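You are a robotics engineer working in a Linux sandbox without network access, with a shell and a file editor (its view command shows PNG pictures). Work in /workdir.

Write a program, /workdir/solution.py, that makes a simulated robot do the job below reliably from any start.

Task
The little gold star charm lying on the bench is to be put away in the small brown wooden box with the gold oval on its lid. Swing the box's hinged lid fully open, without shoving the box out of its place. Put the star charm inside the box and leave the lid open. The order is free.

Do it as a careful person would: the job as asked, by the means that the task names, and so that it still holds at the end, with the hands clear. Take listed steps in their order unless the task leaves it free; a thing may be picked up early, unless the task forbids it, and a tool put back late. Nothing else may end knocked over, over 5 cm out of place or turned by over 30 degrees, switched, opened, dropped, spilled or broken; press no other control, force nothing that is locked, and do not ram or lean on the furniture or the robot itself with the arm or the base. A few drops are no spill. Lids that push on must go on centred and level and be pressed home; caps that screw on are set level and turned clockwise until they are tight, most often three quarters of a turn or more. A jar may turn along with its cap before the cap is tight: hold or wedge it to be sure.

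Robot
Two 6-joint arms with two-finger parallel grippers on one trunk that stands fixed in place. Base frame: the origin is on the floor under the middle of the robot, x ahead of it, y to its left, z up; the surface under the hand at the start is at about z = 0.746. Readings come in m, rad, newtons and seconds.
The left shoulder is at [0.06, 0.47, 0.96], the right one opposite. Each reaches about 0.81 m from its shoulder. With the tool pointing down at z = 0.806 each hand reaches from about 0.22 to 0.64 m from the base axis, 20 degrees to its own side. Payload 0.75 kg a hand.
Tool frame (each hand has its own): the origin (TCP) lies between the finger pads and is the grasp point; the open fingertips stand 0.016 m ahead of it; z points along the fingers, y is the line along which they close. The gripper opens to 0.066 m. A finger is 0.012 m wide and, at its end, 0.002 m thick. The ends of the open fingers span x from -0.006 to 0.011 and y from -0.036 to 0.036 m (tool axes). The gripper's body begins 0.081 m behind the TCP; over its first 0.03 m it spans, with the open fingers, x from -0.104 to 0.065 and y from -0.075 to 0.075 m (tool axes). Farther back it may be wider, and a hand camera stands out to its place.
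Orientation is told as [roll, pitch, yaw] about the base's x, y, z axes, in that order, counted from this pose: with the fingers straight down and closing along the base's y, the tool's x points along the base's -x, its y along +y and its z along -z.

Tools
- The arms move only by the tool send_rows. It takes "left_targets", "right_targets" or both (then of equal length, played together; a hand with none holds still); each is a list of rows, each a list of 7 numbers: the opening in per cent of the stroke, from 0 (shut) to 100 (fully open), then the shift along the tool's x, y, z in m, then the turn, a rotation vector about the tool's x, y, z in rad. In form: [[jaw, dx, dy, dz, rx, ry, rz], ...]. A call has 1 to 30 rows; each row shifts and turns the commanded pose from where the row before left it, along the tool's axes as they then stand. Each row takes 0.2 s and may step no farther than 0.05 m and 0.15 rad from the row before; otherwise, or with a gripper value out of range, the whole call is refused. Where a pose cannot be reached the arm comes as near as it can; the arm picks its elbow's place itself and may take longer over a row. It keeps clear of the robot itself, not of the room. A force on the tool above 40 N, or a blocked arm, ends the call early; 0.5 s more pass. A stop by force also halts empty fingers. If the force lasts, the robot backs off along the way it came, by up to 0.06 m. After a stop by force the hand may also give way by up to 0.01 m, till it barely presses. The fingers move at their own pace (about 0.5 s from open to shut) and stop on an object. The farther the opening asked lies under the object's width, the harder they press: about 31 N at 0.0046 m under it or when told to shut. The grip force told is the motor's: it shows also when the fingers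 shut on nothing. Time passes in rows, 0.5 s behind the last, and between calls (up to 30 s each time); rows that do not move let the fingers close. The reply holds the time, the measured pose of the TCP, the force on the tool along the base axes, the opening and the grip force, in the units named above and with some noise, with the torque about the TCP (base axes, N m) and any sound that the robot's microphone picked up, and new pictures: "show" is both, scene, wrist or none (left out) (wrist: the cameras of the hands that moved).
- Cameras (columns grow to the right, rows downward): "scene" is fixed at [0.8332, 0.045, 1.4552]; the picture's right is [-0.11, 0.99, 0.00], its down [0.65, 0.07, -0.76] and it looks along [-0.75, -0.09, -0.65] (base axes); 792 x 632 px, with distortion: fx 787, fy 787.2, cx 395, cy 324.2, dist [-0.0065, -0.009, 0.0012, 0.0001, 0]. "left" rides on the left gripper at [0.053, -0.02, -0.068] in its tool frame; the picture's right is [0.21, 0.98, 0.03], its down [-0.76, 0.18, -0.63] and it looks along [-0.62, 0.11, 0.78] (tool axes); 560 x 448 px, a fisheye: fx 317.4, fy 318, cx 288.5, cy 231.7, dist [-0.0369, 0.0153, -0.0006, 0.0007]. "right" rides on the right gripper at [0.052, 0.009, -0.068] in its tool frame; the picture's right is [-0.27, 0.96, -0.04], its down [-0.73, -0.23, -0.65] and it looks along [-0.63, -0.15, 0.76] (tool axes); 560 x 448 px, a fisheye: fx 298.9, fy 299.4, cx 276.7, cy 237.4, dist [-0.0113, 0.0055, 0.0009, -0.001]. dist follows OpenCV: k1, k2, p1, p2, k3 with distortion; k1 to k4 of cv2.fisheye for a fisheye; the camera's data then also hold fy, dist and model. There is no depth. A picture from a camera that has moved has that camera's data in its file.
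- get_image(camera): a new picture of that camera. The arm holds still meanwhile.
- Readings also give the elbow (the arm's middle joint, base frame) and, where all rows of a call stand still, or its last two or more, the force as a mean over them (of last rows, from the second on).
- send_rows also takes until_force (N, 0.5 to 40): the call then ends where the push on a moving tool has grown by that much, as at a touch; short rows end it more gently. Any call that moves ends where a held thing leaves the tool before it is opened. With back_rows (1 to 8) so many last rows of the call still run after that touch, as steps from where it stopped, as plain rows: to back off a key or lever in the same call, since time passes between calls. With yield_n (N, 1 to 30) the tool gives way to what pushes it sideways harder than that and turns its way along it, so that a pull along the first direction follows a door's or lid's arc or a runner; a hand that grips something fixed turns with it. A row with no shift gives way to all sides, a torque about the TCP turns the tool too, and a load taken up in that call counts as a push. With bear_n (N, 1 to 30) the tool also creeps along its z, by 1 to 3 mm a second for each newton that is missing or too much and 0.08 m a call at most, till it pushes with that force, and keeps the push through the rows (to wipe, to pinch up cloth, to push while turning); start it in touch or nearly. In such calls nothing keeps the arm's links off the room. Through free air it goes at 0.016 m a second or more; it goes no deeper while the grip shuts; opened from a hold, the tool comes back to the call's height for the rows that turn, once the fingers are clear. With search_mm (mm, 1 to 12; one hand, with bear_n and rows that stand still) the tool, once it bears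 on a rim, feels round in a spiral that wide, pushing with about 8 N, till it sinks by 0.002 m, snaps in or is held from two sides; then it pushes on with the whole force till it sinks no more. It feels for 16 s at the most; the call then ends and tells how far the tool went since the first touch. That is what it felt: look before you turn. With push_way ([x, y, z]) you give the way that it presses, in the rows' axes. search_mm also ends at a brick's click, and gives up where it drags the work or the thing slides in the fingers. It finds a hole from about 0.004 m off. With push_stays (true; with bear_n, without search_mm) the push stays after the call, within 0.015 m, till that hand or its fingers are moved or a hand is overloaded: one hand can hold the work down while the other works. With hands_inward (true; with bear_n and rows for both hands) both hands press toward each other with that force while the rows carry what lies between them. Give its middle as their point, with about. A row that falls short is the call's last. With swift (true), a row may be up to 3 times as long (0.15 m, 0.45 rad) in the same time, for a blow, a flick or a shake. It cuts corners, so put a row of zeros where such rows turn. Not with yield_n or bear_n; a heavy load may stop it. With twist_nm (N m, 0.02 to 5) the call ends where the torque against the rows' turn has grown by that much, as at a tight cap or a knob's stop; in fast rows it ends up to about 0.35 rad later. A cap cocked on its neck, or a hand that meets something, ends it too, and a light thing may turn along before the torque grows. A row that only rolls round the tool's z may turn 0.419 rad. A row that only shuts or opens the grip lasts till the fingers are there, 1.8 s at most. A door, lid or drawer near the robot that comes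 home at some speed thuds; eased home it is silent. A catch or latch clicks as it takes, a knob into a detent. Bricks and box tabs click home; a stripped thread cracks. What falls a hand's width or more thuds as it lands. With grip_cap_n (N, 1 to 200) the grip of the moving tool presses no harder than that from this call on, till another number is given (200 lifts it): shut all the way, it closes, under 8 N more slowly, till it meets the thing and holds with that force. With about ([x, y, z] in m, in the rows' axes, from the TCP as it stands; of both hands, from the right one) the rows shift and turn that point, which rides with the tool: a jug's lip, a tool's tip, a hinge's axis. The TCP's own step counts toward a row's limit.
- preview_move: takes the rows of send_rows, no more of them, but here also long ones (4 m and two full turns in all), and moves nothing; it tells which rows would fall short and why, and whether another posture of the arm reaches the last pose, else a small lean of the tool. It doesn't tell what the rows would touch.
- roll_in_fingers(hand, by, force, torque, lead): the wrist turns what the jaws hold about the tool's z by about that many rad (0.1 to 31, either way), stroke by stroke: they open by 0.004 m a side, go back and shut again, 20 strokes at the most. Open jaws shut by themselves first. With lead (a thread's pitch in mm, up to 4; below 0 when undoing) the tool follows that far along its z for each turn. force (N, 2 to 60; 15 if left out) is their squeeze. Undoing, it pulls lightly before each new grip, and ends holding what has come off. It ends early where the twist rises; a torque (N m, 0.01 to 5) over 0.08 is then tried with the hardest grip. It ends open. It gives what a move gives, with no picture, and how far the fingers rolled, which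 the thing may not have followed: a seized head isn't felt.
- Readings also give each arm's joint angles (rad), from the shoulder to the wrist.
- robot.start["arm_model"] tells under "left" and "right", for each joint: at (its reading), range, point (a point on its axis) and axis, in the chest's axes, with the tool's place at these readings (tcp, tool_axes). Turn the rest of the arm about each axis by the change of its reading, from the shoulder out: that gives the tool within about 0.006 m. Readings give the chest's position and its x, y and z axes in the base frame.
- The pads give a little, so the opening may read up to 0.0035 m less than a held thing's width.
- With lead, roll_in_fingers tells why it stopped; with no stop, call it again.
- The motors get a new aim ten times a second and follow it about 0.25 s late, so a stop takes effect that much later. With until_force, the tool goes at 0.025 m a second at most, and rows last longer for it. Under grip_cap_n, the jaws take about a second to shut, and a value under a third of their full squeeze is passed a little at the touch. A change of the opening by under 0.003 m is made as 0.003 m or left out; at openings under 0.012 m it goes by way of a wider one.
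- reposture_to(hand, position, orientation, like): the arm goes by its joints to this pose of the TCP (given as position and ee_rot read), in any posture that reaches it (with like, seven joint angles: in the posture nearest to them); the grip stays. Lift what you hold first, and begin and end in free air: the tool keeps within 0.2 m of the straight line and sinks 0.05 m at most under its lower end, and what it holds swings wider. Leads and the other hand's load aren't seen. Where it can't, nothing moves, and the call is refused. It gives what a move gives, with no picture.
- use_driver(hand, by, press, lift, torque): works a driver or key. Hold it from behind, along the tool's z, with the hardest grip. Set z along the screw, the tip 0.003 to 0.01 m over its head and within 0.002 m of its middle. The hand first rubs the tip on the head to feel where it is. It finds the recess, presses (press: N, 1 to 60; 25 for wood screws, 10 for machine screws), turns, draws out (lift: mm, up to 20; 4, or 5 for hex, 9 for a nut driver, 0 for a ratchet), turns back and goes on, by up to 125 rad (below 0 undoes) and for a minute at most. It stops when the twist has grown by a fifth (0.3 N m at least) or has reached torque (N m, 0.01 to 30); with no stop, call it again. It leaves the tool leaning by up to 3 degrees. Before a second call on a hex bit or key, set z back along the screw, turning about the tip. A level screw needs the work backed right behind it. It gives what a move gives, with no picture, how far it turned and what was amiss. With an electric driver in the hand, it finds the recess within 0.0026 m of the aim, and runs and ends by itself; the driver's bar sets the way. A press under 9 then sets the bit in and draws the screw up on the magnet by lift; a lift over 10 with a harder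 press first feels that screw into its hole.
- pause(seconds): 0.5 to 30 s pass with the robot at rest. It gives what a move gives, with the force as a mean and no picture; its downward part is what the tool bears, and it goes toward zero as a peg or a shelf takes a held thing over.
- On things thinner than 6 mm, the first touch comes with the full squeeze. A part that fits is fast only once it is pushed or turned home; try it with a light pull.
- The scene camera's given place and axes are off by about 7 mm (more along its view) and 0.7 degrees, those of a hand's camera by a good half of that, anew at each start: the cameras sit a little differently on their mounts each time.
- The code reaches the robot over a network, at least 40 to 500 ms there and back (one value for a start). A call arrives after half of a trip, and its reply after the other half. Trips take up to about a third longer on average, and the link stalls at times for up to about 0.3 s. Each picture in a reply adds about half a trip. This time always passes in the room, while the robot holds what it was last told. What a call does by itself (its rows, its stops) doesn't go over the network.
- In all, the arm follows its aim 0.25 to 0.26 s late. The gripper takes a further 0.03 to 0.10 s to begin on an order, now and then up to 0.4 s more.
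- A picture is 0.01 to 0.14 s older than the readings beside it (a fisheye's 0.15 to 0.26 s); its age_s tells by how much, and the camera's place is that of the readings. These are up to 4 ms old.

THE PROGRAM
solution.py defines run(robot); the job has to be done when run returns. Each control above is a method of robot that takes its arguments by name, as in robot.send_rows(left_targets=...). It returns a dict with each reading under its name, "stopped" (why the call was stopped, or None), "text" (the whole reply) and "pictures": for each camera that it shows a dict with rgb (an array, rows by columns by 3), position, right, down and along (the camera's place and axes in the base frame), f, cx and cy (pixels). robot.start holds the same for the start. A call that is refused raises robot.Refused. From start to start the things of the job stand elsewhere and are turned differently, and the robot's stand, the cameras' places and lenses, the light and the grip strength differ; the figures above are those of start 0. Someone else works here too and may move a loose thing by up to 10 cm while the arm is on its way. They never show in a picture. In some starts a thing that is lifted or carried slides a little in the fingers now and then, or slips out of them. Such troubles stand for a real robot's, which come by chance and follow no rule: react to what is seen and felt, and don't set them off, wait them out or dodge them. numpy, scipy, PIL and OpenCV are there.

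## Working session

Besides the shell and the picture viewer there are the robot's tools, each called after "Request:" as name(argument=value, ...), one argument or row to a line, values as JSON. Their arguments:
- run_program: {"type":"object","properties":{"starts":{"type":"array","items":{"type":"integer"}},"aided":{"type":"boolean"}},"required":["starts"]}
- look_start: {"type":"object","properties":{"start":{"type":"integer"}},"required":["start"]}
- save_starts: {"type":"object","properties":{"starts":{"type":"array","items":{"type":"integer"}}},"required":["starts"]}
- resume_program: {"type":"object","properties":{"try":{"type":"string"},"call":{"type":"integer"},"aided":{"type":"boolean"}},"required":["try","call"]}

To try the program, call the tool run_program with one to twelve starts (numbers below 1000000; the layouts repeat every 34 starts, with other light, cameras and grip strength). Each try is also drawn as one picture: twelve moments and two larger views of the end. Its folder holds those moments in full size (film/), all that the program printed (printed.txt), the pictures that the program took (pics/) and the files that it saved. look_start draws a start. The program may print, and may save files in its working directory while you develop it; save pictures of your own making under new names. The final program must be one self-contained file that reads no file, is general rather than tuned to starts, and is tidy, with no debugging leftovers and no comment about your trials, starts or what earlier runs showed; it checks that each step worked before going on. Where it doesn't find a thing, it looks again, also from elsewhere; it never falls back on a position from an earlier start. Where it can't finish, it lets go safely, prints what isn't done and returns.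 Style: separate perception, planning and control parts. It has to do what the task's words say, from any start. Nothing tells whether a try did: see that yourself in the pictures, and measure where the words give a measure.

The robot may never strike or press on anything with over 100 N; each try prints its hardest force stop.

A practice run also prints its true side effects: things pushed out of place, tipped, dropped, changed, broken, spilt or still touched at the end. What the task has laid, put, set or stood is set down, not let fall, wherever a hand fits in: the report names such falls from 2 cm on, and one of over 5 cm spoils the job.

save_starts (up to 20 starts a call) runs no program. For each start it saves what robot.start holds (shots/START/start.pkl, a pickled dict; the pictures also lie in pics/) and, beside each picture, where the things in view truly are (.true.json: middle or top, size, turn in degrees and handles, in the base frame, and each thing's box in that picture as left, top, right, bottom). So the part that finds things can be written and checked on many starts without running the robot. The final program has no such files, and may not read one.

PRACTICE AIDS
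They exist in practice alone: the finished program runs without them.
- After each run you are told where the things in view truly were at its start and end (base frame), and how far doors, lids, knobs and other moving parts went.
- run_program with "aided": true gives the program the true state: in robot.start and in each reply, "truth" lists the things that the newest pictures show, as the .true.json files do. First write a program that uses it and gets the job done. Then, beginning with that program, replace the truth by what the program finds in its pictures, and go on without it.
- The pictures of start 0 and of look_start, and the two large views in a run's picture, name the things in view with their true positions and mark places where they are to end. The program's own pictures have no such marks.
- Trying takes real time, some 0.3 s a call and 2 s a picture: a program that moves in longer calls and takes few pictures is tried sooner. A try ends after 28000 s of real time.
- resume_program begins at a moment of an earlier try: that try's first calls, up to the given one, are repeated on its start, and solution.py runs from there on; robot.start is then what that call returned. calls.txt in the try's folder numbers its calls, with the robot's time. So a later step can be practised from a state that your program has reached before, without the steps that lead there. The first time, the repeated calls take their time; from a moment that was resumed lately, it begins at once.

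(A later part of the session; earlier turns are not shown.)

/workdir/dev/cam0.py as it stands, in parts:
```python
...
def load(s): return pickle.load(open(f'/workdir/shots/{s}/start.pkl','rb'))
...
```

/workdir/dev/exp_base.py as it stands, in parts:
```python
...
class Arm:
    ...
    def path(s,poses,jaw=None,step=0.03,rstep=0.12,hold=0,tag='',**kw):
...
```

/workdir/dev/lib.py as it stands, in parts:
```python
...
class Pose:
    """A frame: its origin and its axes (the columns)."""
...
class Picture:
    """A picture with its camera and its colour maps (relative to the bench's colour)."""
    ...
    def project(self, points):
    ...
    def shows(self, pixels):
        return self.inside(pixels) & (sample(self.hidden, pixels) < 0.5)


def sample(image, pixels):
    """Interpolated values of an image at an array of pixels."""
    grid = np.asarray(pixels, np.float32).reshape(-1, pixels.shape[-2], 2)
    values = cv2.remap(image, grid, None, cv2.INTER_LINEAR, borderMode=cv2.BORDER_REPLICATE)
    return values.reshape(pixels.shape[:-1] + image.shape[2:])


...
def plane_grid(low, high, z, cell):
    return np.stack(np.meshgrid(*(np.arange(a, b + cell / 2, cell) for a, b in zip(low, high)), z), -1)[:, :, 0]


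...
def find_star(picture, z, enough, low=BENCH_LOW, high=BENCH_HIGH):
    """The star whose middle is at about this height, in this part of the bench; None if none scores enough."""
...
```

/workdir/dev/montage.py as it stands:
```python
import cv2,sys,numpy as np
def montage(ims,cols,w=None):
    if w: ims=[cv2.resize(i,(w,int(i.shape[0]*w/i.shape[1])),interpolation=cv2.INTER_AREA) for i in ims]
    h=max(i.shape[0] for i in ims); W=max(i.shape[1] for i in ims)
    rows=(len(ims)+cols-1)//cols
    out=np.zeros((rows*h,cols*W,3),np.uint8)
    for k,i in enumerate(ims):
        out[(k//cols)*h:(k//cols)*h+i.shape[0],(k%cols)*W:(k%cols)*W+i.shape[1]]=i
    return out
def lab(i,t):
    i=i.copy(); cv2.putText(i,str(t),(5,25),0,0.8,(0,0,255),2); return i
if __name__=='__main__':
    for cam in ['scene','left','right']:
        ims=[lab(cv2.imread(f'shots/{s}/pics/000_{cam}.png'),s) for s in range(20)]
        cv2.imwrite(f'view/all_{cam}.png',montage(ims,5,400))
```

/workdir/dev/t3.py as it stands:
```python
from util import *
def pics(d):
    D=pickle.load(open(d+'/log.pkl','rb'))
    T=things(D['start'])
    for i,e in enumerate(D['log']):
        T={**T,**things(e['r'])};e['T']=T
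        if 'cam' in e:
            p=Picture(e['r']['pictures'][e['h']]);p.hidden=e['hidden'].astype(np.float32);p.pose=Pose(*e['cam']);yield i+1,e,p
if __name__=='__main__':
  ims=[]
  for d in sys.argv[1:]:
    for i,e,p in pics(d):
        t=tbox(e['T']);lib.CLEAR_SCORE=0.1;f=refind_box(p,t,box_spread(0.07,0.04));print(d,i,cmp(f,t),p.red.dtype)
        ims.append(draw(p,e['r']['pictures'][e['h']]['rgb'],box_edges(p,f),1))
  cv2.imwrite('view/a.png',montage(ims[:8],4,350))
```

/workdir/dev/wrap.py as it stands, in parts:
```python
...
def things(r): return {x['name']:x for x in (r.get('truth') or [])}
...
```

View /workdir/runs/045_start53/film.png

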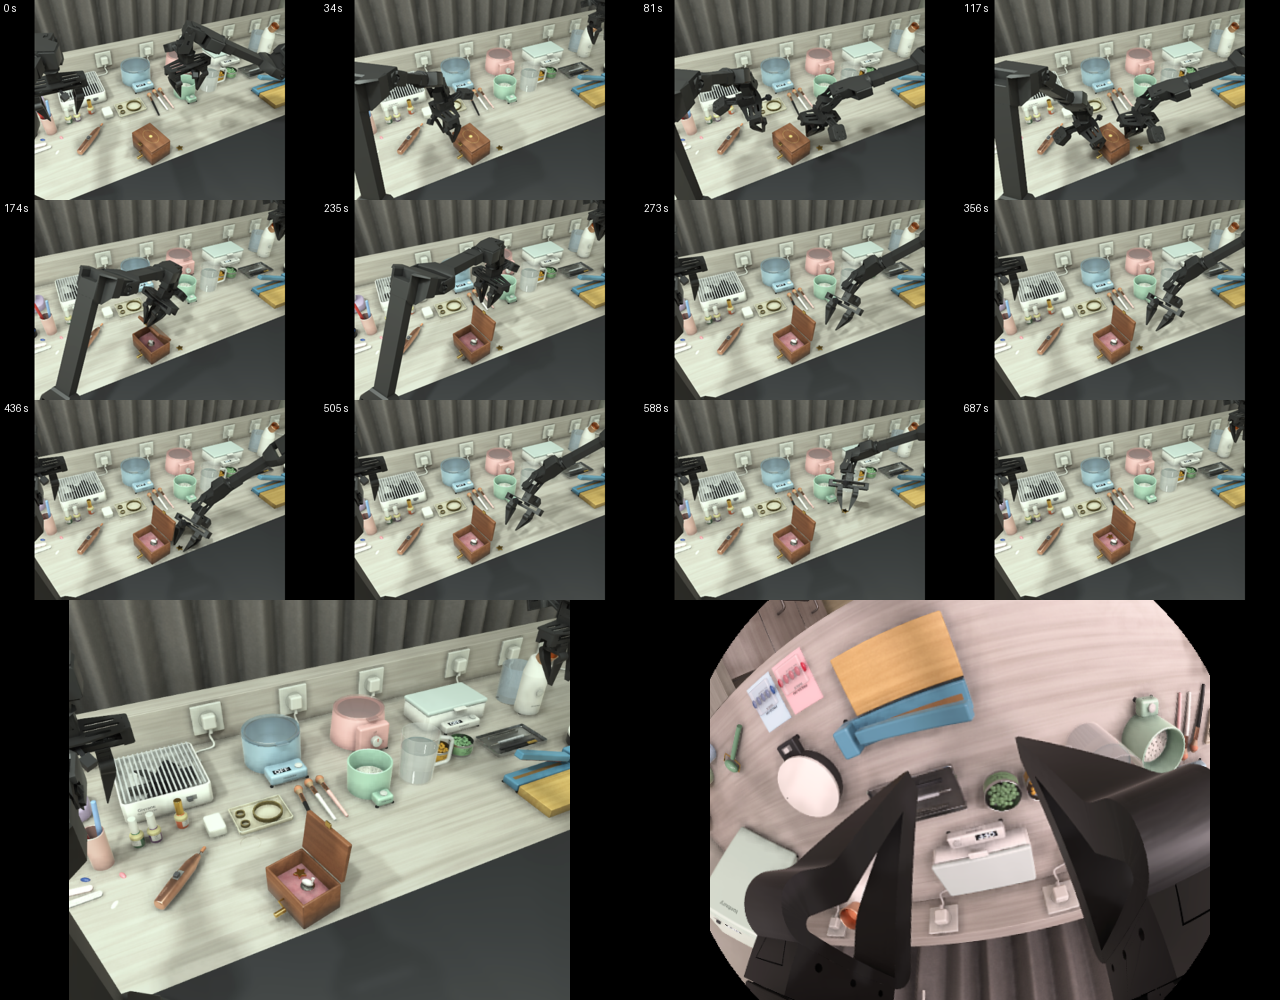

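```bash
cd /workdir && cat src/13_star.py && cat dev/v.py && head -16 runs/045_start53/out.txt | cut -c1-200 && python dev/v.py 045_53:115,133,135,216,221,228
```

```text
# ---- the star

STAR_RADII = np.array([0.0142, 0.007])  # to its points and to its notches
STAR_HEIGHT = 0.006
POINT_TO_POINT = 2 * np.pi / 5
SURELY_STAR, LIKELY_STAR = 1.01, 0.85


@dataclass(frozen=True)
class Star:
    middle: np.ndarray
    yaw: float  # of one of its points
    score: float = 0.0  # the silhouette's match, plus how much worse it matches when turned

    @property
    def pose(self):
        return upright(self.middle, self.yaw)

    def turned_like(self, other):
        """The same star, told by the point nearest to the other's."""
        return replace(self, yaw=self.yaw + POINT_TO_POINT * np.round((other.yaw - self.yaw) / POINT_TO_POINT))


def star_outline(yaw=0.0):
    return np.array([STAR_RADII[k % 2] * heading(yaw + k * POINT_TO_POINT / 2) for k in range(10)])


def plane_grid(low, high, z, cell):
    return np.stack(np.meshgrid(*(np.arange(a, b + cell / 2, cell) for a, b in zip(low, high)), z), -1)[:, :, 0]


def gold_map(picture, grid, cell):
    """How golden the picture is on a grid. A white patch of the star's size counts: its face may mirror a lamp."""
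    pixels = picture.project(grid)
    gold = np.clip(sample(picture.yellow - 0.3 * np.abs(picture.red), pixels) / 0.3, -0.2, 1)
    _, patches, stats, _ = cv2.connectedComponentsWithStats((sample(picture.gleam, pixels) > 0.5).astype(np.uint8))
    area = stats[patches, cv2.CC_STAT_AREA] * cell ** 2
    gold[(patches > 0) & (area > 1e-4) & (area < 4e-4)] = 1
    return gold * picture.shows(pixels)


def star_silhouette(view, yaw, size, cell, half):
    """The star as it shows on the level through its middle, when seen along the view."""
    shape = np.zeros((3 * (2 * half + 1),) * 2, np.uint8)
    for height in np.linspace(-0.4, 0.4, 7) * STAR_HEIGHT:
        outline = (size * star_outline(yaw) + height * view / view[2])[:, :2] / cell
        cv2.fillPoly(shape, [np.round(16 * (3 * (outline + half) + 1)).astype(np.int32)], 255, shift=4)
    return cv2.resize(shape.astype(np.float32) / 255, None, fx=1 / 3, fy=1 / 3, interpolation=cv2.INTER_AREA)


def fit_star(picture, near):
    """Match the star's silhouette around this point."""
    cell, half, slack = 0.0007, 24, 10
    grid = plane_grid(near[:2] - cell * (half + slack), near[:2] + cell * (half + slack), near[2], cell)
    gold = gold_map(picture, grid, cell) + 1e-3 * np.eye(len(grid), dtype=np.float32)  # never quite even
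    view, blur = near - picture.pose.origin, 1.0 / (cell * picture.pixels_per_metre(near))
    window = cv2.getStructuringElement(cv2.MORPH_ELLIPSE, (2 * half + 1,) * 2)

    def match(yaw, size):
        shape = cv2.GaussianBlur(star_silhouette(view, yaw, size, cell, half), (0, 0), blur)
        _, score, _, (column, row) = cv2.minMaxLoc(cv2.matchTemplate(gold, shape, cv2.TM_CCOEFF_NORMED, mask=window))
        return Star(grid[row + half, column + half], yaw, score)

    rough = sorted((match(yaw, 1.0) for yaw in np.arange(8) * POINT_TO_POINT / 8), key=lambda star: star.score)
    fits = [match(rough[-1].yaw + step, size) for step in np.linspace(-0.08, 0.08, 5) for size in (0.9, 1.0, 1.1)]
    best = max(fits, key=lambda star: star.score)
    return replace(best, score=best.score + rough[-1].score - rough[0].score)


def find_star(picture, z, enough, low=BENCH_LOW, high=BENCH_HIGH):
    """The star whose middle is at about this height, in this part of the bench; None if none scores enough."""
    cell = 0.002
    grid = plane_grid(low, high, z, cell)
    gold = gold_map(picture, grid, cell)
    spots = cv2.GaussianBlur(gold, (0, 0), 0.005 / cell) - cv2.GaussianBlur(gold, (0, 0), 0.014 / cell)
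    peaks = (spots > 0.08) & (spots == cv2.dilate(spots, np.ones((9, 9), np.uint8)))
    stars = [fit_star(picture, near) for near in grid[peaks][np.argsort(-spots[peaks])[:12]]]
    return max((star for star in stars if star.score > enough), key=lambda star: star.score, default=None)


def refind_star(picture, star):
    """Look for the star where it last was, else all around there."""
    for reach, enough in ((0.015, SURELY_STAR), (0.15, SURELY_STAR), (0.015, LIKELY_STAR)):
        seen = find_star(picture, star.middle[2], enough, star.middle[:2] - reach, star.middle[:2] + reach)
        if seen:
            return seen.turned_like(star)
    return None


def star_in_box(picture, box):
    """Whether the star shows inside the open box: as a patch far more golden than the rim, or by its shape."""
    picture = picture.without(box.blocks()["lid"], box.blocks()["tab"]).seen_from(box.pose.inverse() @ picture.pose)
    outer = BODY[1][:2]
    grid = plane_grid(-outer, outer, BODY[1][2], 0.001)
    pixels = picture.project(grid)
    gold = sample(picture.yellow - 0.6 * picture.red, pixels) * picture.shows(pixels)
    rim = (outer - np.abs(grid[..., :2])).min(-1) < WALL
    if cv2.erode(gold * ~rim, np.ones((4, 4), np.uint8)).max() > max(0.0, np.percentile(gold[rim], 70)) + 0.22:
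        return True
    inner = outer - WALL - STAR_RADII[1]
    return find_star(picture, FLOOR + STAR_HEIGHT / 2, SURELY_STAR, -inner, inner) is not None


# usage: v.py run:call ...
from util import *
ims=[]
for a in sys.argv[1:]:
    d,i=a.split(':');D=pickle.load(open(glob.glob('runs/'+d.replace('_','_start'))[0]+'/log.pkl','rb'))
    for k in i.split(','):
        for p in D['log'][int(k)-1]['r']['pictures'].values(): ims.append(np.ascontiguousarray(p['rgb'][...,::-1]))
n=min(4,len(ims));cv2.imwrite('view/a.png',montage(ims,n,min(560,1400//n)))
   !! 6 stopped in row 30 (right hand): the arm was blocked; the com [] None
   !! Setback 6 the right hand was stopped: stopped in row 30 (right hand): the arm was blocked; the commanded pose is now the measured one
8 r travel<travel<park at [ 369.  -440.6 1037.1] miss [-1.  -0.6 -2.9] w 66.0 F [16.  3.  7.] 
9 l travel<travel<view_from_above at [315.6 143.3 919.3] miss [ 0.4  1.3 -3.7] w 66.0 F [-10.  14.  -2.] 
   sight 10 left 0.87 [ 6.6 13.2  8.6] [-0.3  1.7  0.1] lid -0.4 box [306.8 153.5 750.7] 102.7 
12 l travel<travel<has_come_ajar at [303.6 242.9 852.5] miss [ 0.7 -0.6  1.2] w 66.0 F [ 12. -11.  -4.] 
   sight 13 left 0.89 [ 0.9 -2.1  2.5] [-0.2  0.2  1.3] lid -0.2 box [306.4 152.8 754.9] 103.6 
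   k slit_depth 13 0.14 facing 0.62 a -0.2  
14 l travel<travel<park at [ 369.2  439.5 1041.3] miss [-0.8 -0.6  1.3] w 66.0 F [ 0. -1. -9.] 
16 r travel<travel<view_from_above at [285.3 116.1 915.4] miss [  0.3   0.4 -10.9] w 66.0 F [ -4. -13.   1.]  lid -0.0 box [0.307, 0.155, 0.783] -166.0 t0 star [0.266, 0.054, 0.755] t0
   sight 17 right 0.88 [ 0.4  9.8 -1. ] [ 2.   0.6 -4.5] lid 0.0 box [303.6 152.7 754. ] 102.1  lid -0.0 box [0.307, 0.155, 0.783] -166.0 t0 star [0.266, 0.054, 0.755] t0
   k plan_unlatch 17 Straddle(hand='left', camera_side=-1, wall=-1, lean=0.0) 
19 r travel<travel<home_in at [267.5 106.1 867.2] miss [  0.5  -1.5 -10.4] w 0.0 F [10. 28. -2.]  lid -0.0 box [0.307, 0.155, 0.783] -166.0 t0 star [0.266, 0.054, 0.755] t0
20 r limber<home_in<unlatch at [260.4 110.7 879.3] miss [-0.6 -1.8 -3. ] w 0.0 F [-2. -5. -9.]  lid -0.0 box [0.307, 0.155, 0.783] -166.0 t0 star [0.266, 0.054, 0.755] t0
21 r limber<home_in<unlatch at [270.3 110.9 883.8] miss [ 0.5 -0.8  0.4] w 0.0 F [ -9. -26.  -3.]  lid -0.0 box [0.307, 0.155, 0.783] -166.0 t0 star [0.266, 0.054, 0.755] t0
22 r limber<home_in<unlatch at [269.7 107.8 869.9] miss [0.  0.5 2.3] w 0.0 F [2. 6. 6.]  lid -0.0 box [0.307, 0.155, 0.783] -166.0 t0 star [0.266, 0.054, 0.755] t0
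```

View /workdir/view/a.png

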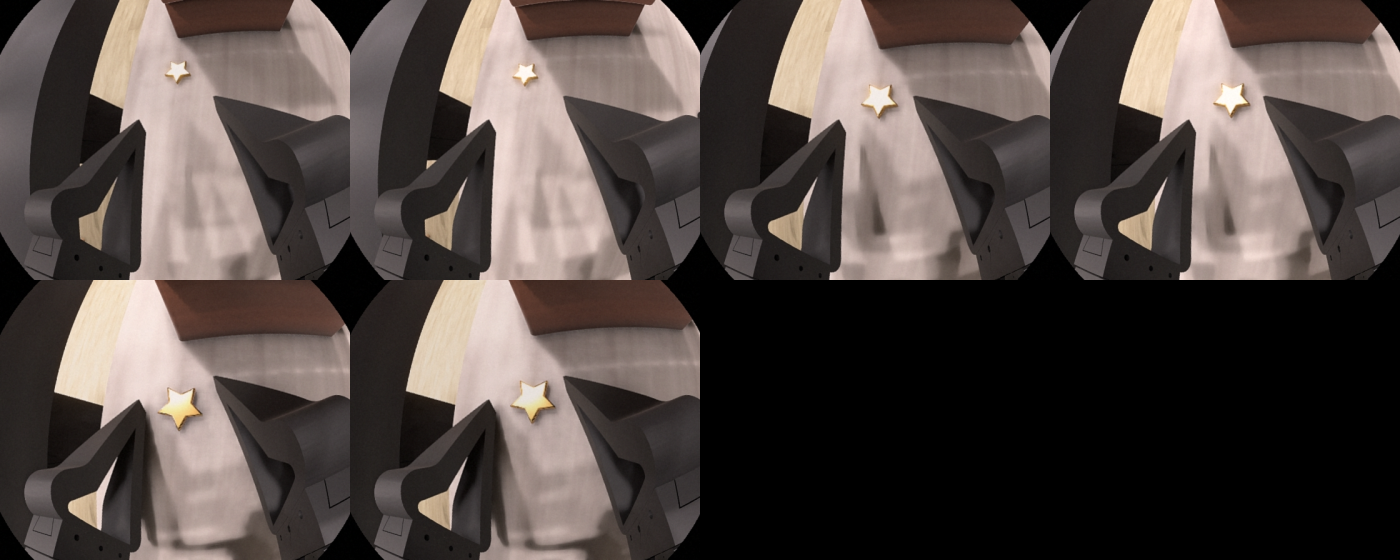

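```bash
cd /workdir && cat src/10_picture.py && ls dev && cat dev/util.py && ls runs | tr '\n' ' '
```

```text
# ================================================================ perception

BENCH_Z = 0.75  # rough height of the bench; the hand cameras measure the true one
BENCH_LOW, BENCH_HIGH = np.array([0.17, -0.45]), np.array([0.60, 0.45])  # the part searched


class Picture:
    """A picture with its camera and its colour maps (relative to the bench's colour)."""

    def __init__(self, data):
        axes = Rotation.from_matrix(np.column_stack([data["right"], data["down"], data["along"]]))
        self.pose = Pose(np.array(data["position"], float), axes.as_matrix())
        self.focal = np.array([data["f"], data.get("fy", data["f"])])
        self.centre = np.array([data["cx"], data["cy"]])
        self.fisheye = data.get("model") == "fisheye"
        self.dist = np.array(data.get("dist", np.zeros(5)), float)
        self.size = np.array(data["rgb"].shape[1::-1])
        self.hidden = np.zeros(data["rgb"].shape[:2], np.float32)

        raw = cv2.GaussianBlur(np.asarray(data["rgb"], np.float32), (0, 0), 0.8)
        bench = self._bench_colour(raw)
        self.gleam = (raw[..., :2].min(2) > 238).astype(np.float32)
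        self.glare = cv2.erode((raw.min(2) > 249).astype(np.float32), np.ones((7, 7), np.uint8))
        self.rgb = raw / bench
        self.light = self.rgb.mean(2)
        log = np.log(self.rgb + 0.06)
        self.yellow, self.red = log[..., 1] - log[..., 2], log[..., 0] - log[..., 1]
        blue_lack = np.minimum(3 * np.log(bench[2] / (raw[..., 2] + 1)), 0.3)  # stands in where red is overexposed
        self.red = np.where(raw[..., 0] > 251, np.maximum(self.red, blue_lack), self.red)
        patch = np.ones((5, 5), np.uint8)
        even = cv2.morphologyEx(self.light, cv2.MORPH_GRADIENT, patch) < 0.14
        pale = (np.hypot(self.yellow, self.red) < 0.1) & (self.light > 0.45)
        self.bare = cv2.erode((even & pale).astype(np.float32), patch)

    def _bench_colour(self, raw):
        grid = np.stack(np.meshgrid(np.arange(0.24, 0.52, 0.008), np.arange(-0.4, 0.4, 0.008), BENCH_Z), -1)
        pixels = self.project(grid.reshape(-1, 3))
        pixels = pixels[self.inside(pixels)].astype(int)
        colours = raw[pixels[:, 1], pixels[:, 0]] if len(pixels) > 30 else raw[::8, ::8].reshape(-1, 3)
        darkest = colours.min(1)
        return np.median(colours[darkest >= 0.75 * np.percentile(darkest, 92)], axis=0) + 1e-3

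    def seen_from(self, pose):
        """The same picture, with the camera taken to stand at this pose."""
        other = copy.copy(self)
        other.pose = pose
        return other

    def without(self, *blocks):
        """The same picture, with these blocks and their fringes counted as hidden."""
        other = copy.copy(self)
        other.hidden = self.hidden.copy()
        for block in blocks:
            outline = self.outline_of(block).astype(np.int32)
            cv2.polylines(cv2.fillConvexPoly(other.hidden, outline, 1), [outline], True, 1, 12)
        return other

    def outline_of(self, block):
        corners = block.corners()
        return cv2.convexHull(self.project((corners[:, None] + corners[None]).reshape(-1, 3) / 2).astype(np.float32))

    def _distort(self, x, y):
        if self.fisheye:
            r2 = x * x + y * y
            gain = 1 + r2 * np.polyval(self.dist[3::-1], r2)
            return np.stack([x * gain, y * gain], -1)
        k1, k2, p1, p2, k3 = self.dist
        r2 = np.minimum(x * x + y * y, 1.0)
        gain = 1 + r2 * (k1 + r2 * (k2 + r2 * k3))
        return np.stack([x * gain + 2 * p1 * x * y + p2 * (r2 + 2 * x * x),
                         y * gain + 2 * p2 * x * y + p1 * (r2 + 2 * y * y)], -1)

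    def project(self, points):
        x, y, z = np.moveaxis(self.pose.to_local(points), -1, 0)
        if self.fisheye:
            r = np.hypot(x, y) + 1e-12
            scale = np.arctan2(r, z) / r
        else:
            scale = 1 / np.maximum(z, 1e-3)
        return self._distort(x * scale, y * scale) * self.focal + self.centre

    def ray(self, pixel):
        wanted = (np.asarray(pixel, float) - self.centre) / self.focal
        xy = wanted.copy()
        for _ in range(8):
            xy += wanted - self._distort(*xy)
        r = np.linalg.norm(xy) + 1e-12
        way = np.r_[xy * np.sin(r) / r, np.cos(r)] if self.fisheye else np.r_[xy, 1.0]
        return self.pose.axes @ unit(way)

    def on_level(self, pixel, z):
        """The point at height z that shows at this pixel."""
        ray = self.ray(pixel)
        return self.pose.origin + ray * (z - self.pose.origin[2]) / min(ray[2], -1e-3)

    def pixels_per_metre(self, point):
        return self.focal[0] / np.linalg.norm(point - self.pose.origin)

    def inside(self, pixels):
        ok = ((pixels >= 3) & (pixels <= self.size - 4)).all(-1)
        if self.fisheye:
            ok &= np.linalg.norm(pixels - self.centre, axis=-1) < 0.52 * self.size[0]
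        return ok

    def shows(self, pixels):
        return self.inside(pixels) & (sample(self.hidden, pixels) < 0.5)


def sample(image, pixels):
    """Interpolated values of an image at an array of pixels."""
    grid = np.asarray(pixels, np.float32).reshape(-1, pixels.shape[-2], 2)
    values = cv2.remap(image, grid, None, cv2.INTER_LINEAR, borderMode=cv2.BORDER_REPLICATE)
    return values.reshape(pixels.shape[:-1] + image.shape[2:])


def unproven(pictures, points):
    """The share of the points that no picture shows to lie in free air, with bare bench behind them."""
    pixels = [picture.project(points) for picture in pictures]
    return 1 - np.max([sample(p.bare, at) * p.shows(at) for p, at in zip(pictures, pixels)], axis=0).mean()


@dataclass
class Edges:
    """Points on a model's edges, each with the edge's direction, its outer side and its kind."""
    points: np.ndarray
    along: np.ndarray
    outward: np.ndarray
    kinds: np.ndarray

    def __getitem__(self, keep):
        return Edges(self.points[keep], self.along[keep], self.outward[keep], self.kinds[keep])

    @staticmethod
    def of(points, along, outward, kind):
        return Edges(points, np.broadcast_to(along, points.shape), np.broadcast_to(outward, points.shape),
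                     np.full(len(points), kind))

    @staticmethod
    def join(parts):
        return Edges(*(np.concatenate([getattr(p, name) for p in parts])
                       for name in ("points", "along", "outward", "kinds")))

    def in_picture(self, picture):
        """Their pixels and the outward normals there."""
        pixels = picture.project(self.points)
        along = unit(picture.project(self.points + 1e-4 * self.along) - pixels)
        normals = along[:, ::-1] * [1, -1]
        outward = picture.project(self.points + 1e-4 * self.outward) - pixels
        return pixels, normals * np.sign((normals * outward).sum(1, keepdims=True))


def seek_edges(picture, edges, strength_of, reach):
    """Search across each edge point for the picture's edge.

    Gives the pixels found, the normals, the distances and the strengths (1 and more is a clear edge).
    """
    pixels, normals = edges.in_picture(picture)
    steps = np.linspace(-reach, reach, 41)

    def across(image, offset):
        return sample(image, pixels[:, None] + normals[:, None] * (steps + offset)[None, :, None])

    strength = strength_of(across, edges.kinds)
    best = (strength * np.exp(-0.5 * (steps / reach) ** 2)).argmax(1)
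    peak = strength[np.arange(len(best)), best] * (np.abs(steps[best]) < reach)
    return pixels + normals * steps[best][:, None], normals, steps[best], peak


def robust_fit(misses_of, weights, state, spread, scale):
    """The state that makes the misses (pixels) small, held near zero by its expected spread."""
    for _ in range(4):
        misses = misses_of(state)
        slopes = np.column_stack([(misses_of(state + 1e-3 * step) - misses) / 1e-3 for step in np.diag(spread)])
        w = weights / (1 + (misses / scale) ** 2) ** 2 / scale ** 2 / 4
        state = state - spread * np.linalg.solve(slopes.T @ (slopes * w[:, None]) + np.eye(len(state)),
                                                 slopes.T @ (w * misses) + state / spread)
    return state


a1.py
arm1.py
bd.py
build.sh
cal.py
cam0.py
ck.py
col.py
crank.py
crops.py
dims.py
e1.py
e10.py
e11.py
e12.py
e13.py
e14.py
e15.py
e2.py
e3.py
e4.py
e5.py
e6.py
e7.py
e8.py
e9.py
ed.py
exp_base.py
fb.py
fitfinger.py
fr.py
fs.py
gl.py
hp.py
ik0.py
ik1.py
ik2.py
jb.py
k.sh
kin0.py
kp.py
la.py
lb.py
ld.py
lib.py
mk.sh
montage.py
o.sh
p1.py
p2.py
p3.py
p4.py
place.npz
plat.py
s1.py
s10.py
s11.py
s12.py
s2.py
s3.py
s4.py
s5.py
s6.py
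s7.py
s8.py
s9.py
show.sh
st.sh
stiff.py
sub.py
sum.sh
t1.py
t2.py
t3.py
t4.py
th.py
tips.py
tq.py
tq2.py
tw.py
util.py
v.py
wrap.py
import sys,pickle,json,time,glob;sys.path.insert(0,'/workdir/dev')
import lib;from lib import *
from montage import *
from cam0 import load,truth
from exp_base import things
np.set_printoptions(suppress=True,linewidth=200,precision=2)
def tbox(T):
    b=T['music box'];l=T['music box lid'];ax=np.array(l['axis']);f=np.cross(UP,ax)
    y1=np.arctan2(f[1],f[0]);y2=np.radians(b['yaw']-90);y=np.angle(np.exp(1j*y1)+np.exp(1j*y2))
    return Box(upright([b['centre'][0],b['centre'][1],b['centre'][2]-0.031],y),np.radians(l['now']))
def cmp(b,t):
    return f"d {(b.pose.origin-t.pose.origin)*1e3} rot {np.degrees(rotvec_of(b.pose.axes@t.pose.axes.T))} lid {np.degrees(b.angle):.1f}/{np.degrees(t.angle):.1f} sc {b.score:.2f}"
def draw(pic,rgb,edges,z=2,half=None,mid=None):
    im=cv2.resize(np.ascontiguousarray(rgb[...,::-1]),None,fx=z,fy=z,interpolation=cv2.INTER_CUBIC)
    uv=pic.project(edges.points if hasattr(edges,'points') else edges)
    for u in uv: cv2.circle(im,tuple(((u+.5)*z-.5).round().astype(int)),1,(0,255,0),-1)
    if half:
        m=(((uv.min(0)+uv.max(0))/2 if mid is None else mid)*z).astype(int);im=cv2.copyMakeBorder(im,half,half,half,half,0)[m[1]:m[1]+2*half,m[0]:m[0]+2*half]
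    return im
def toolpose(r,h):
    return Pose(np.array(r[h+'_position']),Rotation.from_euler('xyz',r[h+'_ee_rot']).as_matrix()@np.diag([-1.,1,-1]))
def mount(r,h):
    p=Picture(r['pictures'][h]);tp=toolpose(r,h);g=tp.inverse()@p.pose
    m,sc=fit_camera_mount(p.seen_from(g),r[h+'_width']);return m,sc,g
def handpic(r,h,m):
    p=Picture(r['pictures'][h]);p.hidden=finger_mask(p.seen_from(m),r[h+'_width']);p.pose=toolpose(r,h)@m;return p
002_start6 003_start0 003_start1 004_start10 005_start16 005_start5 005_start8 006_start15 006_start16 006_start19 006_start3 006_start5 007_start10 007_start3 008_start1 008_start10 008_start3 009_start1 009_start2 010_start1 010_start3 010_start6 011_start3 012_start1 012_start14 012_start3 013_start1 013_start15 013_start19 013_start2 014_start2 014_start3 015_start3 016_start15 016_start3 017_start3 018_start0 018_start5 019_start11 019_start12 019_start13 019_start4 019_start7 019_start8 019_start9 020_start3 021_start3 022_start15 022_start2 022_start3 025_start0 025_start1 025_start3 026_start0 027_start0 027_start1 027_start14 027_start19 028_start1 029_start1 030_start1 030_start14 031_start1 031_start14 031_start19 032_start1 032_start14 032_start19 033_start1 033_start19 034_start1 034_start19 035_start0 035_start5 035_start7 036_start10 036_start14 036_start17 036_start2 036_start3 036_start6 037_start10 037_start14 037_start2 037_start6 038_start1 038_start14 038_start2 039_start1 039_start14 039_start15 039_start19 040_start11 040_start12 040_start13 040_start16 040_start18 040_start4 040_start8 040_start9 041_start1 041_start12 041_start15 041_start2 041_start39 041_start41 042_start35 042_start36 042_start37 042_start40 042_start44 042_start48 042_start49 042_start51 042_start53 043_start53 044_start20 044_start21 044_start22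 044_start23 044_start348 045_start23 045_start53 
```

```bash
cd /workdir && ls -t dev/*.py | head -12; cat dev/gl.py; echo ------; cat dev/s12.py; echo -----; cat dev/s11.py; nproc; free -g | head -2; ls shots | tr '\n' ' '
```

```text
dev/lib.py
dev/ed.py
dev/lb.py
dev/wrap.py
dev/la.py
dev/s11.py
dev/s12.py
dev/s10.py
dev/s9.py
dev/th.py
dev/ck.py
dev/s8.py
from util import *
import os
for d in sorted(glob.glob('runs/*')):
    o=[]
    for c in ('left','right','scene'):
        v=[]
        for f in sorted(glob.glob(f'{d}/pics/*_{c}.png'))[:7]:
            im=cv2.imread(f);v.append(f"{im.mean():.0f}/{(im.min(2)>250).mean()*100:.0f}")
        o.append(c[0]+' '+' '.join(v))
    print(d[5:],' | '.join(o))
------
from util import *
from t3 import pics
ims=[]
for a in sys.argv[1:]:
    d,ks=a.split(':');d=glob.glob('runs/'+d.replace('_','_start'))[0];ks=[int(k) for k in ks.split(',')]
    for i,e,p in pics(d):
        if i not in ks: continue
        box=Box(Pose(*e['box'][:2]),e['box'][2])
        picture = p.without(box.blocks()["lid"], box.blocks()["tab"]).seen_from(box.pose.inverse() @ p.pose)
        outer=BODY[1][:2];grid=plane_grid(-outer,outer,BODY[1][2],.001);px=picture.project(grid)
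        v=sample(picture.yellow-0.6*picture.red,px);m=(v>0.23)&picture.shows(px)
        raw=sample(e['r']['pictures'][e['h']]['rgb'],px);L=sample(picture.light,px)
        print(a,i,m.sum(),'rgb',np.median(raw[m],0) if m.any() else None,'light',np.percentile(L[m],[10,50,90]) if m.any() else None,'all',np.percentile(L,[10,50,90]),'v',np.percentile(v[m],[10,50,90]) if m.any() else None)
        ims.append(np.hstack([raw[...,::-1],cv2.cvtColor(np.clip(v*400+40,0,255).astype(np.uint8),8),cv2.cvtColor(m.astype(np.uint8)*255,8)]))
cv2.imwrite('view/a.png',montage(ims,3,460))
-----
from util import *
from t3 import pics
def parts(picture,box):
    picture = picture.without(box.blocks()["lid"], box.blocks()["tab"]).seen_from(box.pose.inverse() @ picture.pose)
    outer, cell = BODY[1][:2], 0.001
    grid = plane_grid(-outer, outer, BODY[1][2], cell)
    pixels = picture.project(grid)
    gold = sample(picture.yellow - 0.6 * picture.red, pixels) * picture.shows(pixels)
    fo = (outer - np.abs(grid[..., :2])).min(-1)
    wood=np.percentile(gold[fo<WALL],70)
    patch=cv2.erode(gold*(fo>WALL),np.ones((4,4),np.uint8)).max()
    return wood,patch,patch-wood
R={True:[],False:[]}
for d in sorted(glob.glob(sys.argv[1])):
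    n={True:0,False:0}
    for i,e,p in pics(d):
        if 'box' not in e or e['width']<0.06 or e['box'][2]<1.5 or 'star charm' not in e['T']: continue
        b=Box(Pose(*e['box'][:2]),e['box'][2]);s=e['T']['star charm'];inside=s['centre'][2]>e['T']['music box']['centre'][2]-0.01
        R[inside].append((*parts(p,b),d[5:],i))
for k in R:
    for r in sorted(R[k],key=lambda r:r[2]*(1 if k else -1))[:8]: print(k,np.round(r[:3],2),r[3:])
2
               total        used        free      shared  buff/cache   available
Mem:               3           0           3           0           0           3
0 1 10 11 12 13 14 15 16 17 18 19 2 3 34 340 341 342 343 344 345 346 347 348 349 35 350 351 352 353 354 355 356 357 358 359 36 37 38 39 4 40 41 42 43 44 45 46 47 48 49 5 50 51 52 53 6 7 8 9 
```

```bash
cd /workdir && cat dev/t3.py | head -30; cat > dev/ds.py <<'E'
# gather the star sightings of all logged runs
from util import *
import os
out=[]
for d in sorted(glob.glob('runs/0[2-4]*')):
    if not os.path.exists(d+'/log.pkl'): continue
    try: D=pickle.load(open(d+'/log.pkl','rb'))
    except Exception as x: print(d,x);continue
    last=things(D['start']).get('star charm')
    for i,e in enumerate(D['log']):
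        T=things(e['r'])
        last=T.get('star charm',last)
        if 'cam' in e and 'sight_star' in e.get('tag','') and last:
            out.append(dict(d=d[5:],i=i+1,data=e['r']['pictures'][e['h']],cam=e['cam'],hidden=np.packbits(e['hidden']),star=last,pose=e.get('pose')))
print(len(out));pickle.dump(out,open('dev/stars.pkl','wb'))
E
python dev/ds.py; ls -la dev/stars.pkl
```

```text
from util import *
def pics(d):
    D=pickle.load(open(d+'/log.pkl','rb'))
    T=things(D['start'])
    for i,e in enumerate(D['log']):
        T={**T,**things(e['r'])};e['T']=T
        if 'cam' in e:
            p=Picture(e['r']['pictures'][e['h']]);p.hidden=e['hidden'].astype(np.float32);p.pose=Pose(*e['cam']);yield i+1,e,p
if __name__=='__main__':
  ims=[]
  for d in sys.argv[1:]:
    for i,e,p in pics(d):
        t=tbox(e['T']);lib.CLEAR_SCORE=0.1;f=refind_box(p,t,box_spread(0.07,0.04));print(d,i,cmp(f,t),p.red.dtype)
        ims.append(draw(p,e['r']['pictures'][e['h']]['rgb'],box_edges(p,f),1))
  cv2.imwrite('view/a.png',montage(ims[:8],4,350))
227
-rw-r--r-- 1 agent agent 178206430 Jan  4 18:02 dev/stars.pkl
```

```bash
cd /workdir && cat > dev/g1.py <<'E'
from util import *
S=pickle.load(open('dev/stars.pkl','rb'))
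def pic(s):
    p=Picture(s['data']);p.hidden=np.unpackbits(s['hidden'])[:448*560].reshape(448,560).astype(np.float32);p.pose=Pose(*s['cam']);return p
old=lib.gold_map
def new(picture, grid, cell):
    pixels = picture.project(grid)
    gold = sample(picture.yellow - 0.3 * np.abs(picture.red), pixels) / 0.3
    light = sample(picture.rgb[...,1], pixels)
    disc = cv2.getStructuringElement(cv2.MORPH_ELLIPSE, (2 * round(0.011 / cell) + 1,) * 2)
    gleam = cv2.morphologyEx(light, cv2.MORPH_TOPHAT, disc)/0.1 * sample(picture.gleam, pixels)
    return np.clip(gold+gleam, -0.2, 1) * picture.shows(pixels)
if __name__=='__main__':
  R=[]
  for s in S:
    p=pic(s);c=np.array(s['star']['centre']);r=[]
    for f in (old,new):
        lib.gold_map=f
        t=find_star(p,c[2],0.3,c[:2]-.02,c[:2]+.02)
        r+=[t.score,np.linalg.norm(t.middle-c)*1e3] if t else [0,0]
    R.append(r)
    if min(r[0],r[2])<1.05 or abs(r[0]-r[2])>0.08: print(s['d'],s['i'],np.round(r,2),s['star']['tilt'])
  R=np.array(R);print(np.percentile(R,[1,5,25,50],axis=0))
E
time python dev/g1.py
```

```text
035_start5 45 [1.15 3.3  1.3  4.06] 0
036_start17 112 [0.57 3.7  1.17 2.79] 0
036_start3 123 [1.34 5.76 1.18 5.11] 0
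039_start1 115 [0 0 0 0] 0
039_start1 135 [0.97 2.1  1.31 2.7 ] 0
039_start14 139 [0.97 5.69 0.97 5.69] 0
039_start15 129 [0.38 7.84 0.38 7.84] 0
040_start11 73 [0.74 6.36 1.27 6.58] 0
040_start12 92 [ 0.84 27.13  0.84 27.13] 0
040_start12 101 [ 0.87 27.13  0.87 27.13] 0
040_start12 109 [ 0.75 27.21  0.75 27.21] 0
040_start4 45 [1.   6.75 1.25 6.  ] 0
041_start12 61 [0 0 0 0] 0
041_start12 67 [0 0 0 0] 0
041_start12 69 [0 0 0 0] 0
041_start12 74 [0 0 0 0] 0
041_start12 82 [0 0 0 0] 0
042_start48 156 [1.38 3.96 1.23 3.42] 0
043_start53 115 [ 0.58 11.05  0.58 11.05] 0
045_start53 115 [ 0.58 11.96  0.58 11.96] 0
045_start53 124 [ 0.54 11.96  0.54 11.96] 0
045_start53 135 [ 0.41 10.22  0.41 10.22] 0
045_start53 145 [ 0.56 11.53  0.56 11.53] 0
045_start53 154 [ 0.59 10.54  0.59 10.54] 0
045_start53 163 [ 0.58 11.53  0.58 11.53] 0
045_start53 172 [ 0.57 11.53  0.57 11.53] 0
045_start53 183 [ 0.47 22.95  0.47 22.95] 0
045_start53 193 [ 0.58 11.96  0.58 11.96] 0
045_start53 204 [0.42 9.52 0.93 7.32] 0
045_start53 221 [0.96 8.1  0.98 8.1 ] 0
045_start53 228 [0.71 7.52 0.71 7.52] 0
045_start53 240 [ 0.48 22.88  0.48 22.88] 0
045_start53 250 [ 0.58 11.49  0.58 11.49] 0
045_start53 259 [ 0.57 11.11  0.57 11.11] 0
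045_start53 270 [ 0.48 22.88  0.48 22.88] 0
045_start53 280 [1.03 8.12 1.12 8.03] 0
045_start53 288 [0.97 8.1  1.32 8.  ] 0
[[0.   0.   0.   0.  ]
 [0.5  0.7  0.55 0.7 ]
 [1.29 3.69 1.3  3.53]
 [1.35 5.76 1.35 5.74]]
real	0m33.576s
user	0m32.558s
sys	0m0.351s
```

```bash
cd /workdir && cat > dev/g2.py <<'E'
from g1 import *
want=[a.split(':') for a in sys.argv[1:]];ims=[]
for d,i in want:
    s=[s for s in S if s['d']==d.replace('_','_start') and s['i']==int(i)][0]
    p=pic(s);c=np.array(s['star']['centre']);g=plane_grid(c[:2]-.035,c[:2]+.035,c[2],.0004);px=p.project(g)
    raw=sample(s['data']['rgb'],px);ims.append(np.ascontiguousarray(raw[...,::-1]))
    b=cv2.blur(raw,(9,9));k=np.unravel_index(b[50:-50,50:-50].sum(2).argmax(),b[50:-50,50:-50].shape[:2])
    print(d,i,'bright',b[50+k[0],50+k[1]],'bench',np.median(raw.reshape(-1,3),0),'max',s['data']['rgb'].reshape(-1,3).max(0))
cv2.imwrite('view/a.png',montage(ims,6,220))
E
python dev/g2.py 045_53:115 045_53:133 045_53:135 045_53:228 045_53:221 039_15:129 039_14:139 040_12:92 041_12:61 039_1:115 036_3:123 042_48:156 036_17:112 040_11:73 040_4:45 039_1:135 035_5:45
```

```text
045_53 115 bright [240 234 228] bench [197. 176. 169.] max [247 236 231]
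045_53 133 bright [255 249 243] bench [211. 188. 181.] max [255 252 246]
045_53 135 bright [243 236 231] bench [196. 174. 168.] max [252 240 234]
045_53 228 bright [232 225 219] bench [179. 161. 153.] max [242 229 224]
045_53 221 bright [244 237 231] bench [188. 169. 160.] max [255 241 235]
039_15 129 bright [177 153 144] bench [58. 49. 45.] max [238 220 215]
039_14 139 bright [238 235 247] bench [173. 156. 165.] max [245 237 252]
040_12 92 bright [218 215 229] bench [152. 150. 158.] max [255 255 255]
041_12 61 bright [186 182 193] bench [159. 156. 164.] max [255 255 255]
039_1 115 bright [227 219 206] bench [220. 211. 199.] max [255 255 255]
036_3 123 bright [253 252 254] bench [221. 217. 222.] max [255 255 255]
042_48 156 bright [255 254 246] bench [248. 244. 237.] max [255 255 255]
036_17 112 bright [255 255 255] bench [235. 235. 236.] max [255 255 255]
040_11 73 bright [249 242 239] bench [184. 165. 154.] max [255 244 242]
040_4 45 bright [253 254 239] bench [248. 241. 222.] max [255 255 255]
039_1 135 bright [250 251 251] bench [168.  160.5 146. ] max [254 255 255]
035_5 45 bright [247 247 248] bench [239. 239. 239.] max [255 255 255]
```

View /workdir/view/a.png

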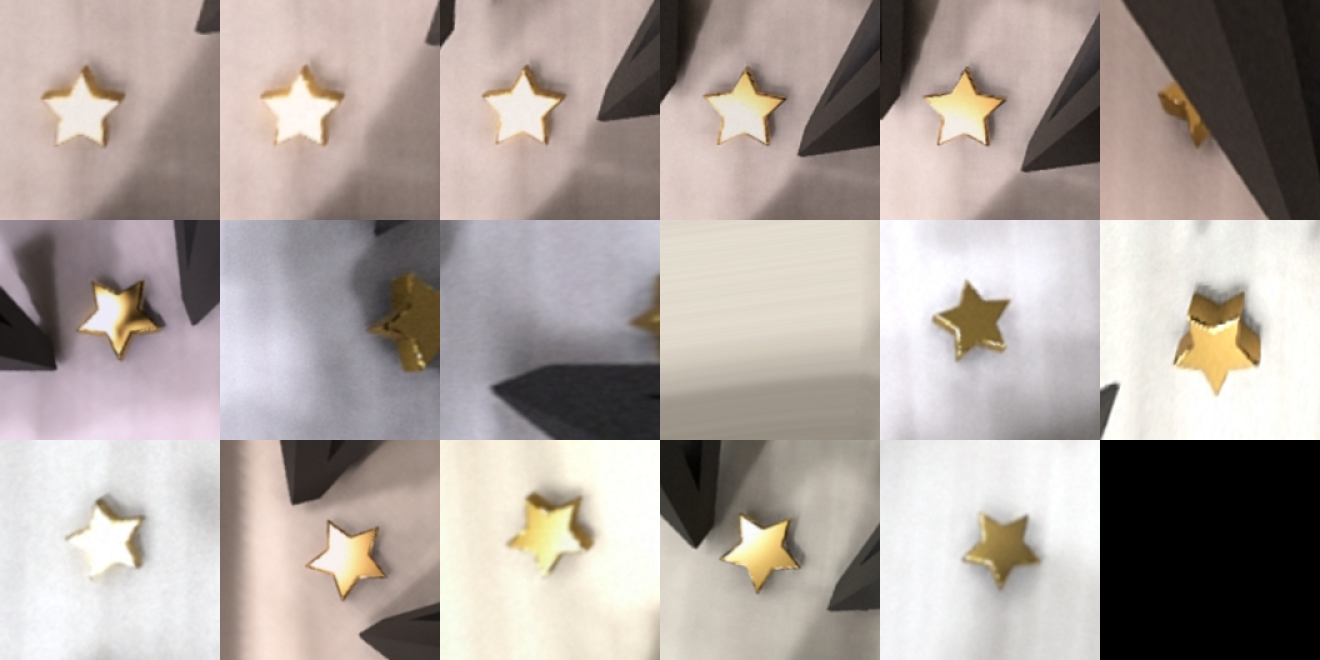

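```bash
cd /workdir && cat > dev/g3.py <<'E'
from g1 import *
def mk(gate,lo,span,R=0.011):
  def f(picture, grid, cell):
    pixels = picture.project(grid)
    gold = sample(picture.yellow - 0.3 * np.abs(picture.red), pixels) / 0.3
    warm=picture.rgb[...,:2].mean(2)
    light = sample(warm/warm.max(), pixels)
    disc = cv2.getStructuringElement(cv2.MORPH_ELLIPSE, (2 * round(R / cell) + 1,) * 2)
    gleam = np.clip((cv2.morphologyEx(light, cv2.MORPH_TOPHAT, disc)-lo)/span,0,1.2) * (light>gate)
    return np.clip(gold+gleam, -0.2, 1) * picture.shows(pixels)
  return f
F=[old,mk(2,0,1),mk(.9,.02,.06),mk(.9,.04,.05),mk(.9,.04,.08),mk(.85,.04,.05),mk(.9,.04,.05,.009)]
R=[]
for s in S:
    p=pic(s);c=np.array(s['star']['centre']);r=[]
    for f in F:
        lib.gold_map=f
        t=find_star(p,c[2],0.3,c[:2]-.02,c[:2]+.02)
        r+=[t.score] if t else [0]
    if max(r)<.9: continue
    R.append(r)
    if min(r[2:])<1.15 or max(r)-min(r[2:])>0.08: print(s['d'],s['i'],np.round(r,2),s['star']['tilt'])
R=np.array(R);print(np.percentile(R,[0,1,5,25,50],axis=0))
E
time python dev/g3.py
```

```text
035_start7 47 [1.11 1.11 1.11 1.11 1.11 1.11 1.11] 0
036_start17 112 [0.57 0.57 1.1  1.11 1.11 1.08 1.18] 0
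036_start3 123 [1.34 1.34 1.21 1.29 1.33 1.26 1.33] 0
036_start3 125 [1.24 1.37 0.96 1.02 1.05 0.82 1.05] 0
038_start14 132 [1.35 1.35 1.29 1.3  1.31 1.26 1.34] 0
038_start14 134 [1.39 1.39 1.35 1.37 1.37 1.27 1.38] 0
038_start14 170 [1.43 1.43 1.43 1.43 1.43 1.27 1.43] 0
039_start14 174 [1.37 1.37 1.37 1.37 1.37 1.22 1.37] 0
039_start19 131 [1.39 1.39 1.11 1.22 1.33 1.2  1.35] 0
039_start19 137 [1.42 1.42 1.17 1.17 1.17 1.02 1.22] 0
040_start11 65 [1.28 0.58 1.21 1.22 1.22 0.98 1.25] 0
040_start13 46 [1.4  1.4  1.18 1.18 1.26 1.11 1.4 ] 0
040_start16 77 [1.29 1.29 1.36 1.36 1.36 1.26 1.36] 0
040_start16 86 [1.34 1.34 1.34 1.34 1.34 1.26 1.34] 0
040_start4 45 [1.   1.17 1.14 1.14 1.25 1.09 1.29] 0
040_start4 47 [1.14 1.34 1.01 1.09 1.12 1.05 1.25] 0
040_start4 52 [1.38 1.38 1.23 1.25 1.25 1.09 1.35] 0
042_start48 154 [1.39 1.39 1.36 1.36 1.37 1.29 1.36] 0
042_start48 156 [1.38 1.39 1.16 1.22 1.26 1.21 1.3 ] 0
042_start48 161 [1.3  1.3  1.32 1.32 1.32 1.2  1.31] 0
043_start53 152 [1.39 1.39 1.33 1.33 1.34 1.29 1.39] 0
045_start53 319 [1.41 1.41 1.25 1.31 1.35 1.26 1.35] 0
045_start53 324 [1.43 1.43 1.39 1.4  1.42 1.32 1.43] 0
[[0.41 0.41 0.96 1.02 1.05 0.82 1.05]
 [0.47 0.42 1.1  1.11 1.11 1.03 1.18]
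 [0.58 0.54 1.19 1.21 1.21 1.2  1.22]
 [1.32 1.32 1.32 1.32 1.32 1.28 1.32]
 [1.36 1.36 1.36 1.36 1.36 1.35 1.36]]
real	1m56.595s
user	1m54.009s
sys	0m0.426s
```

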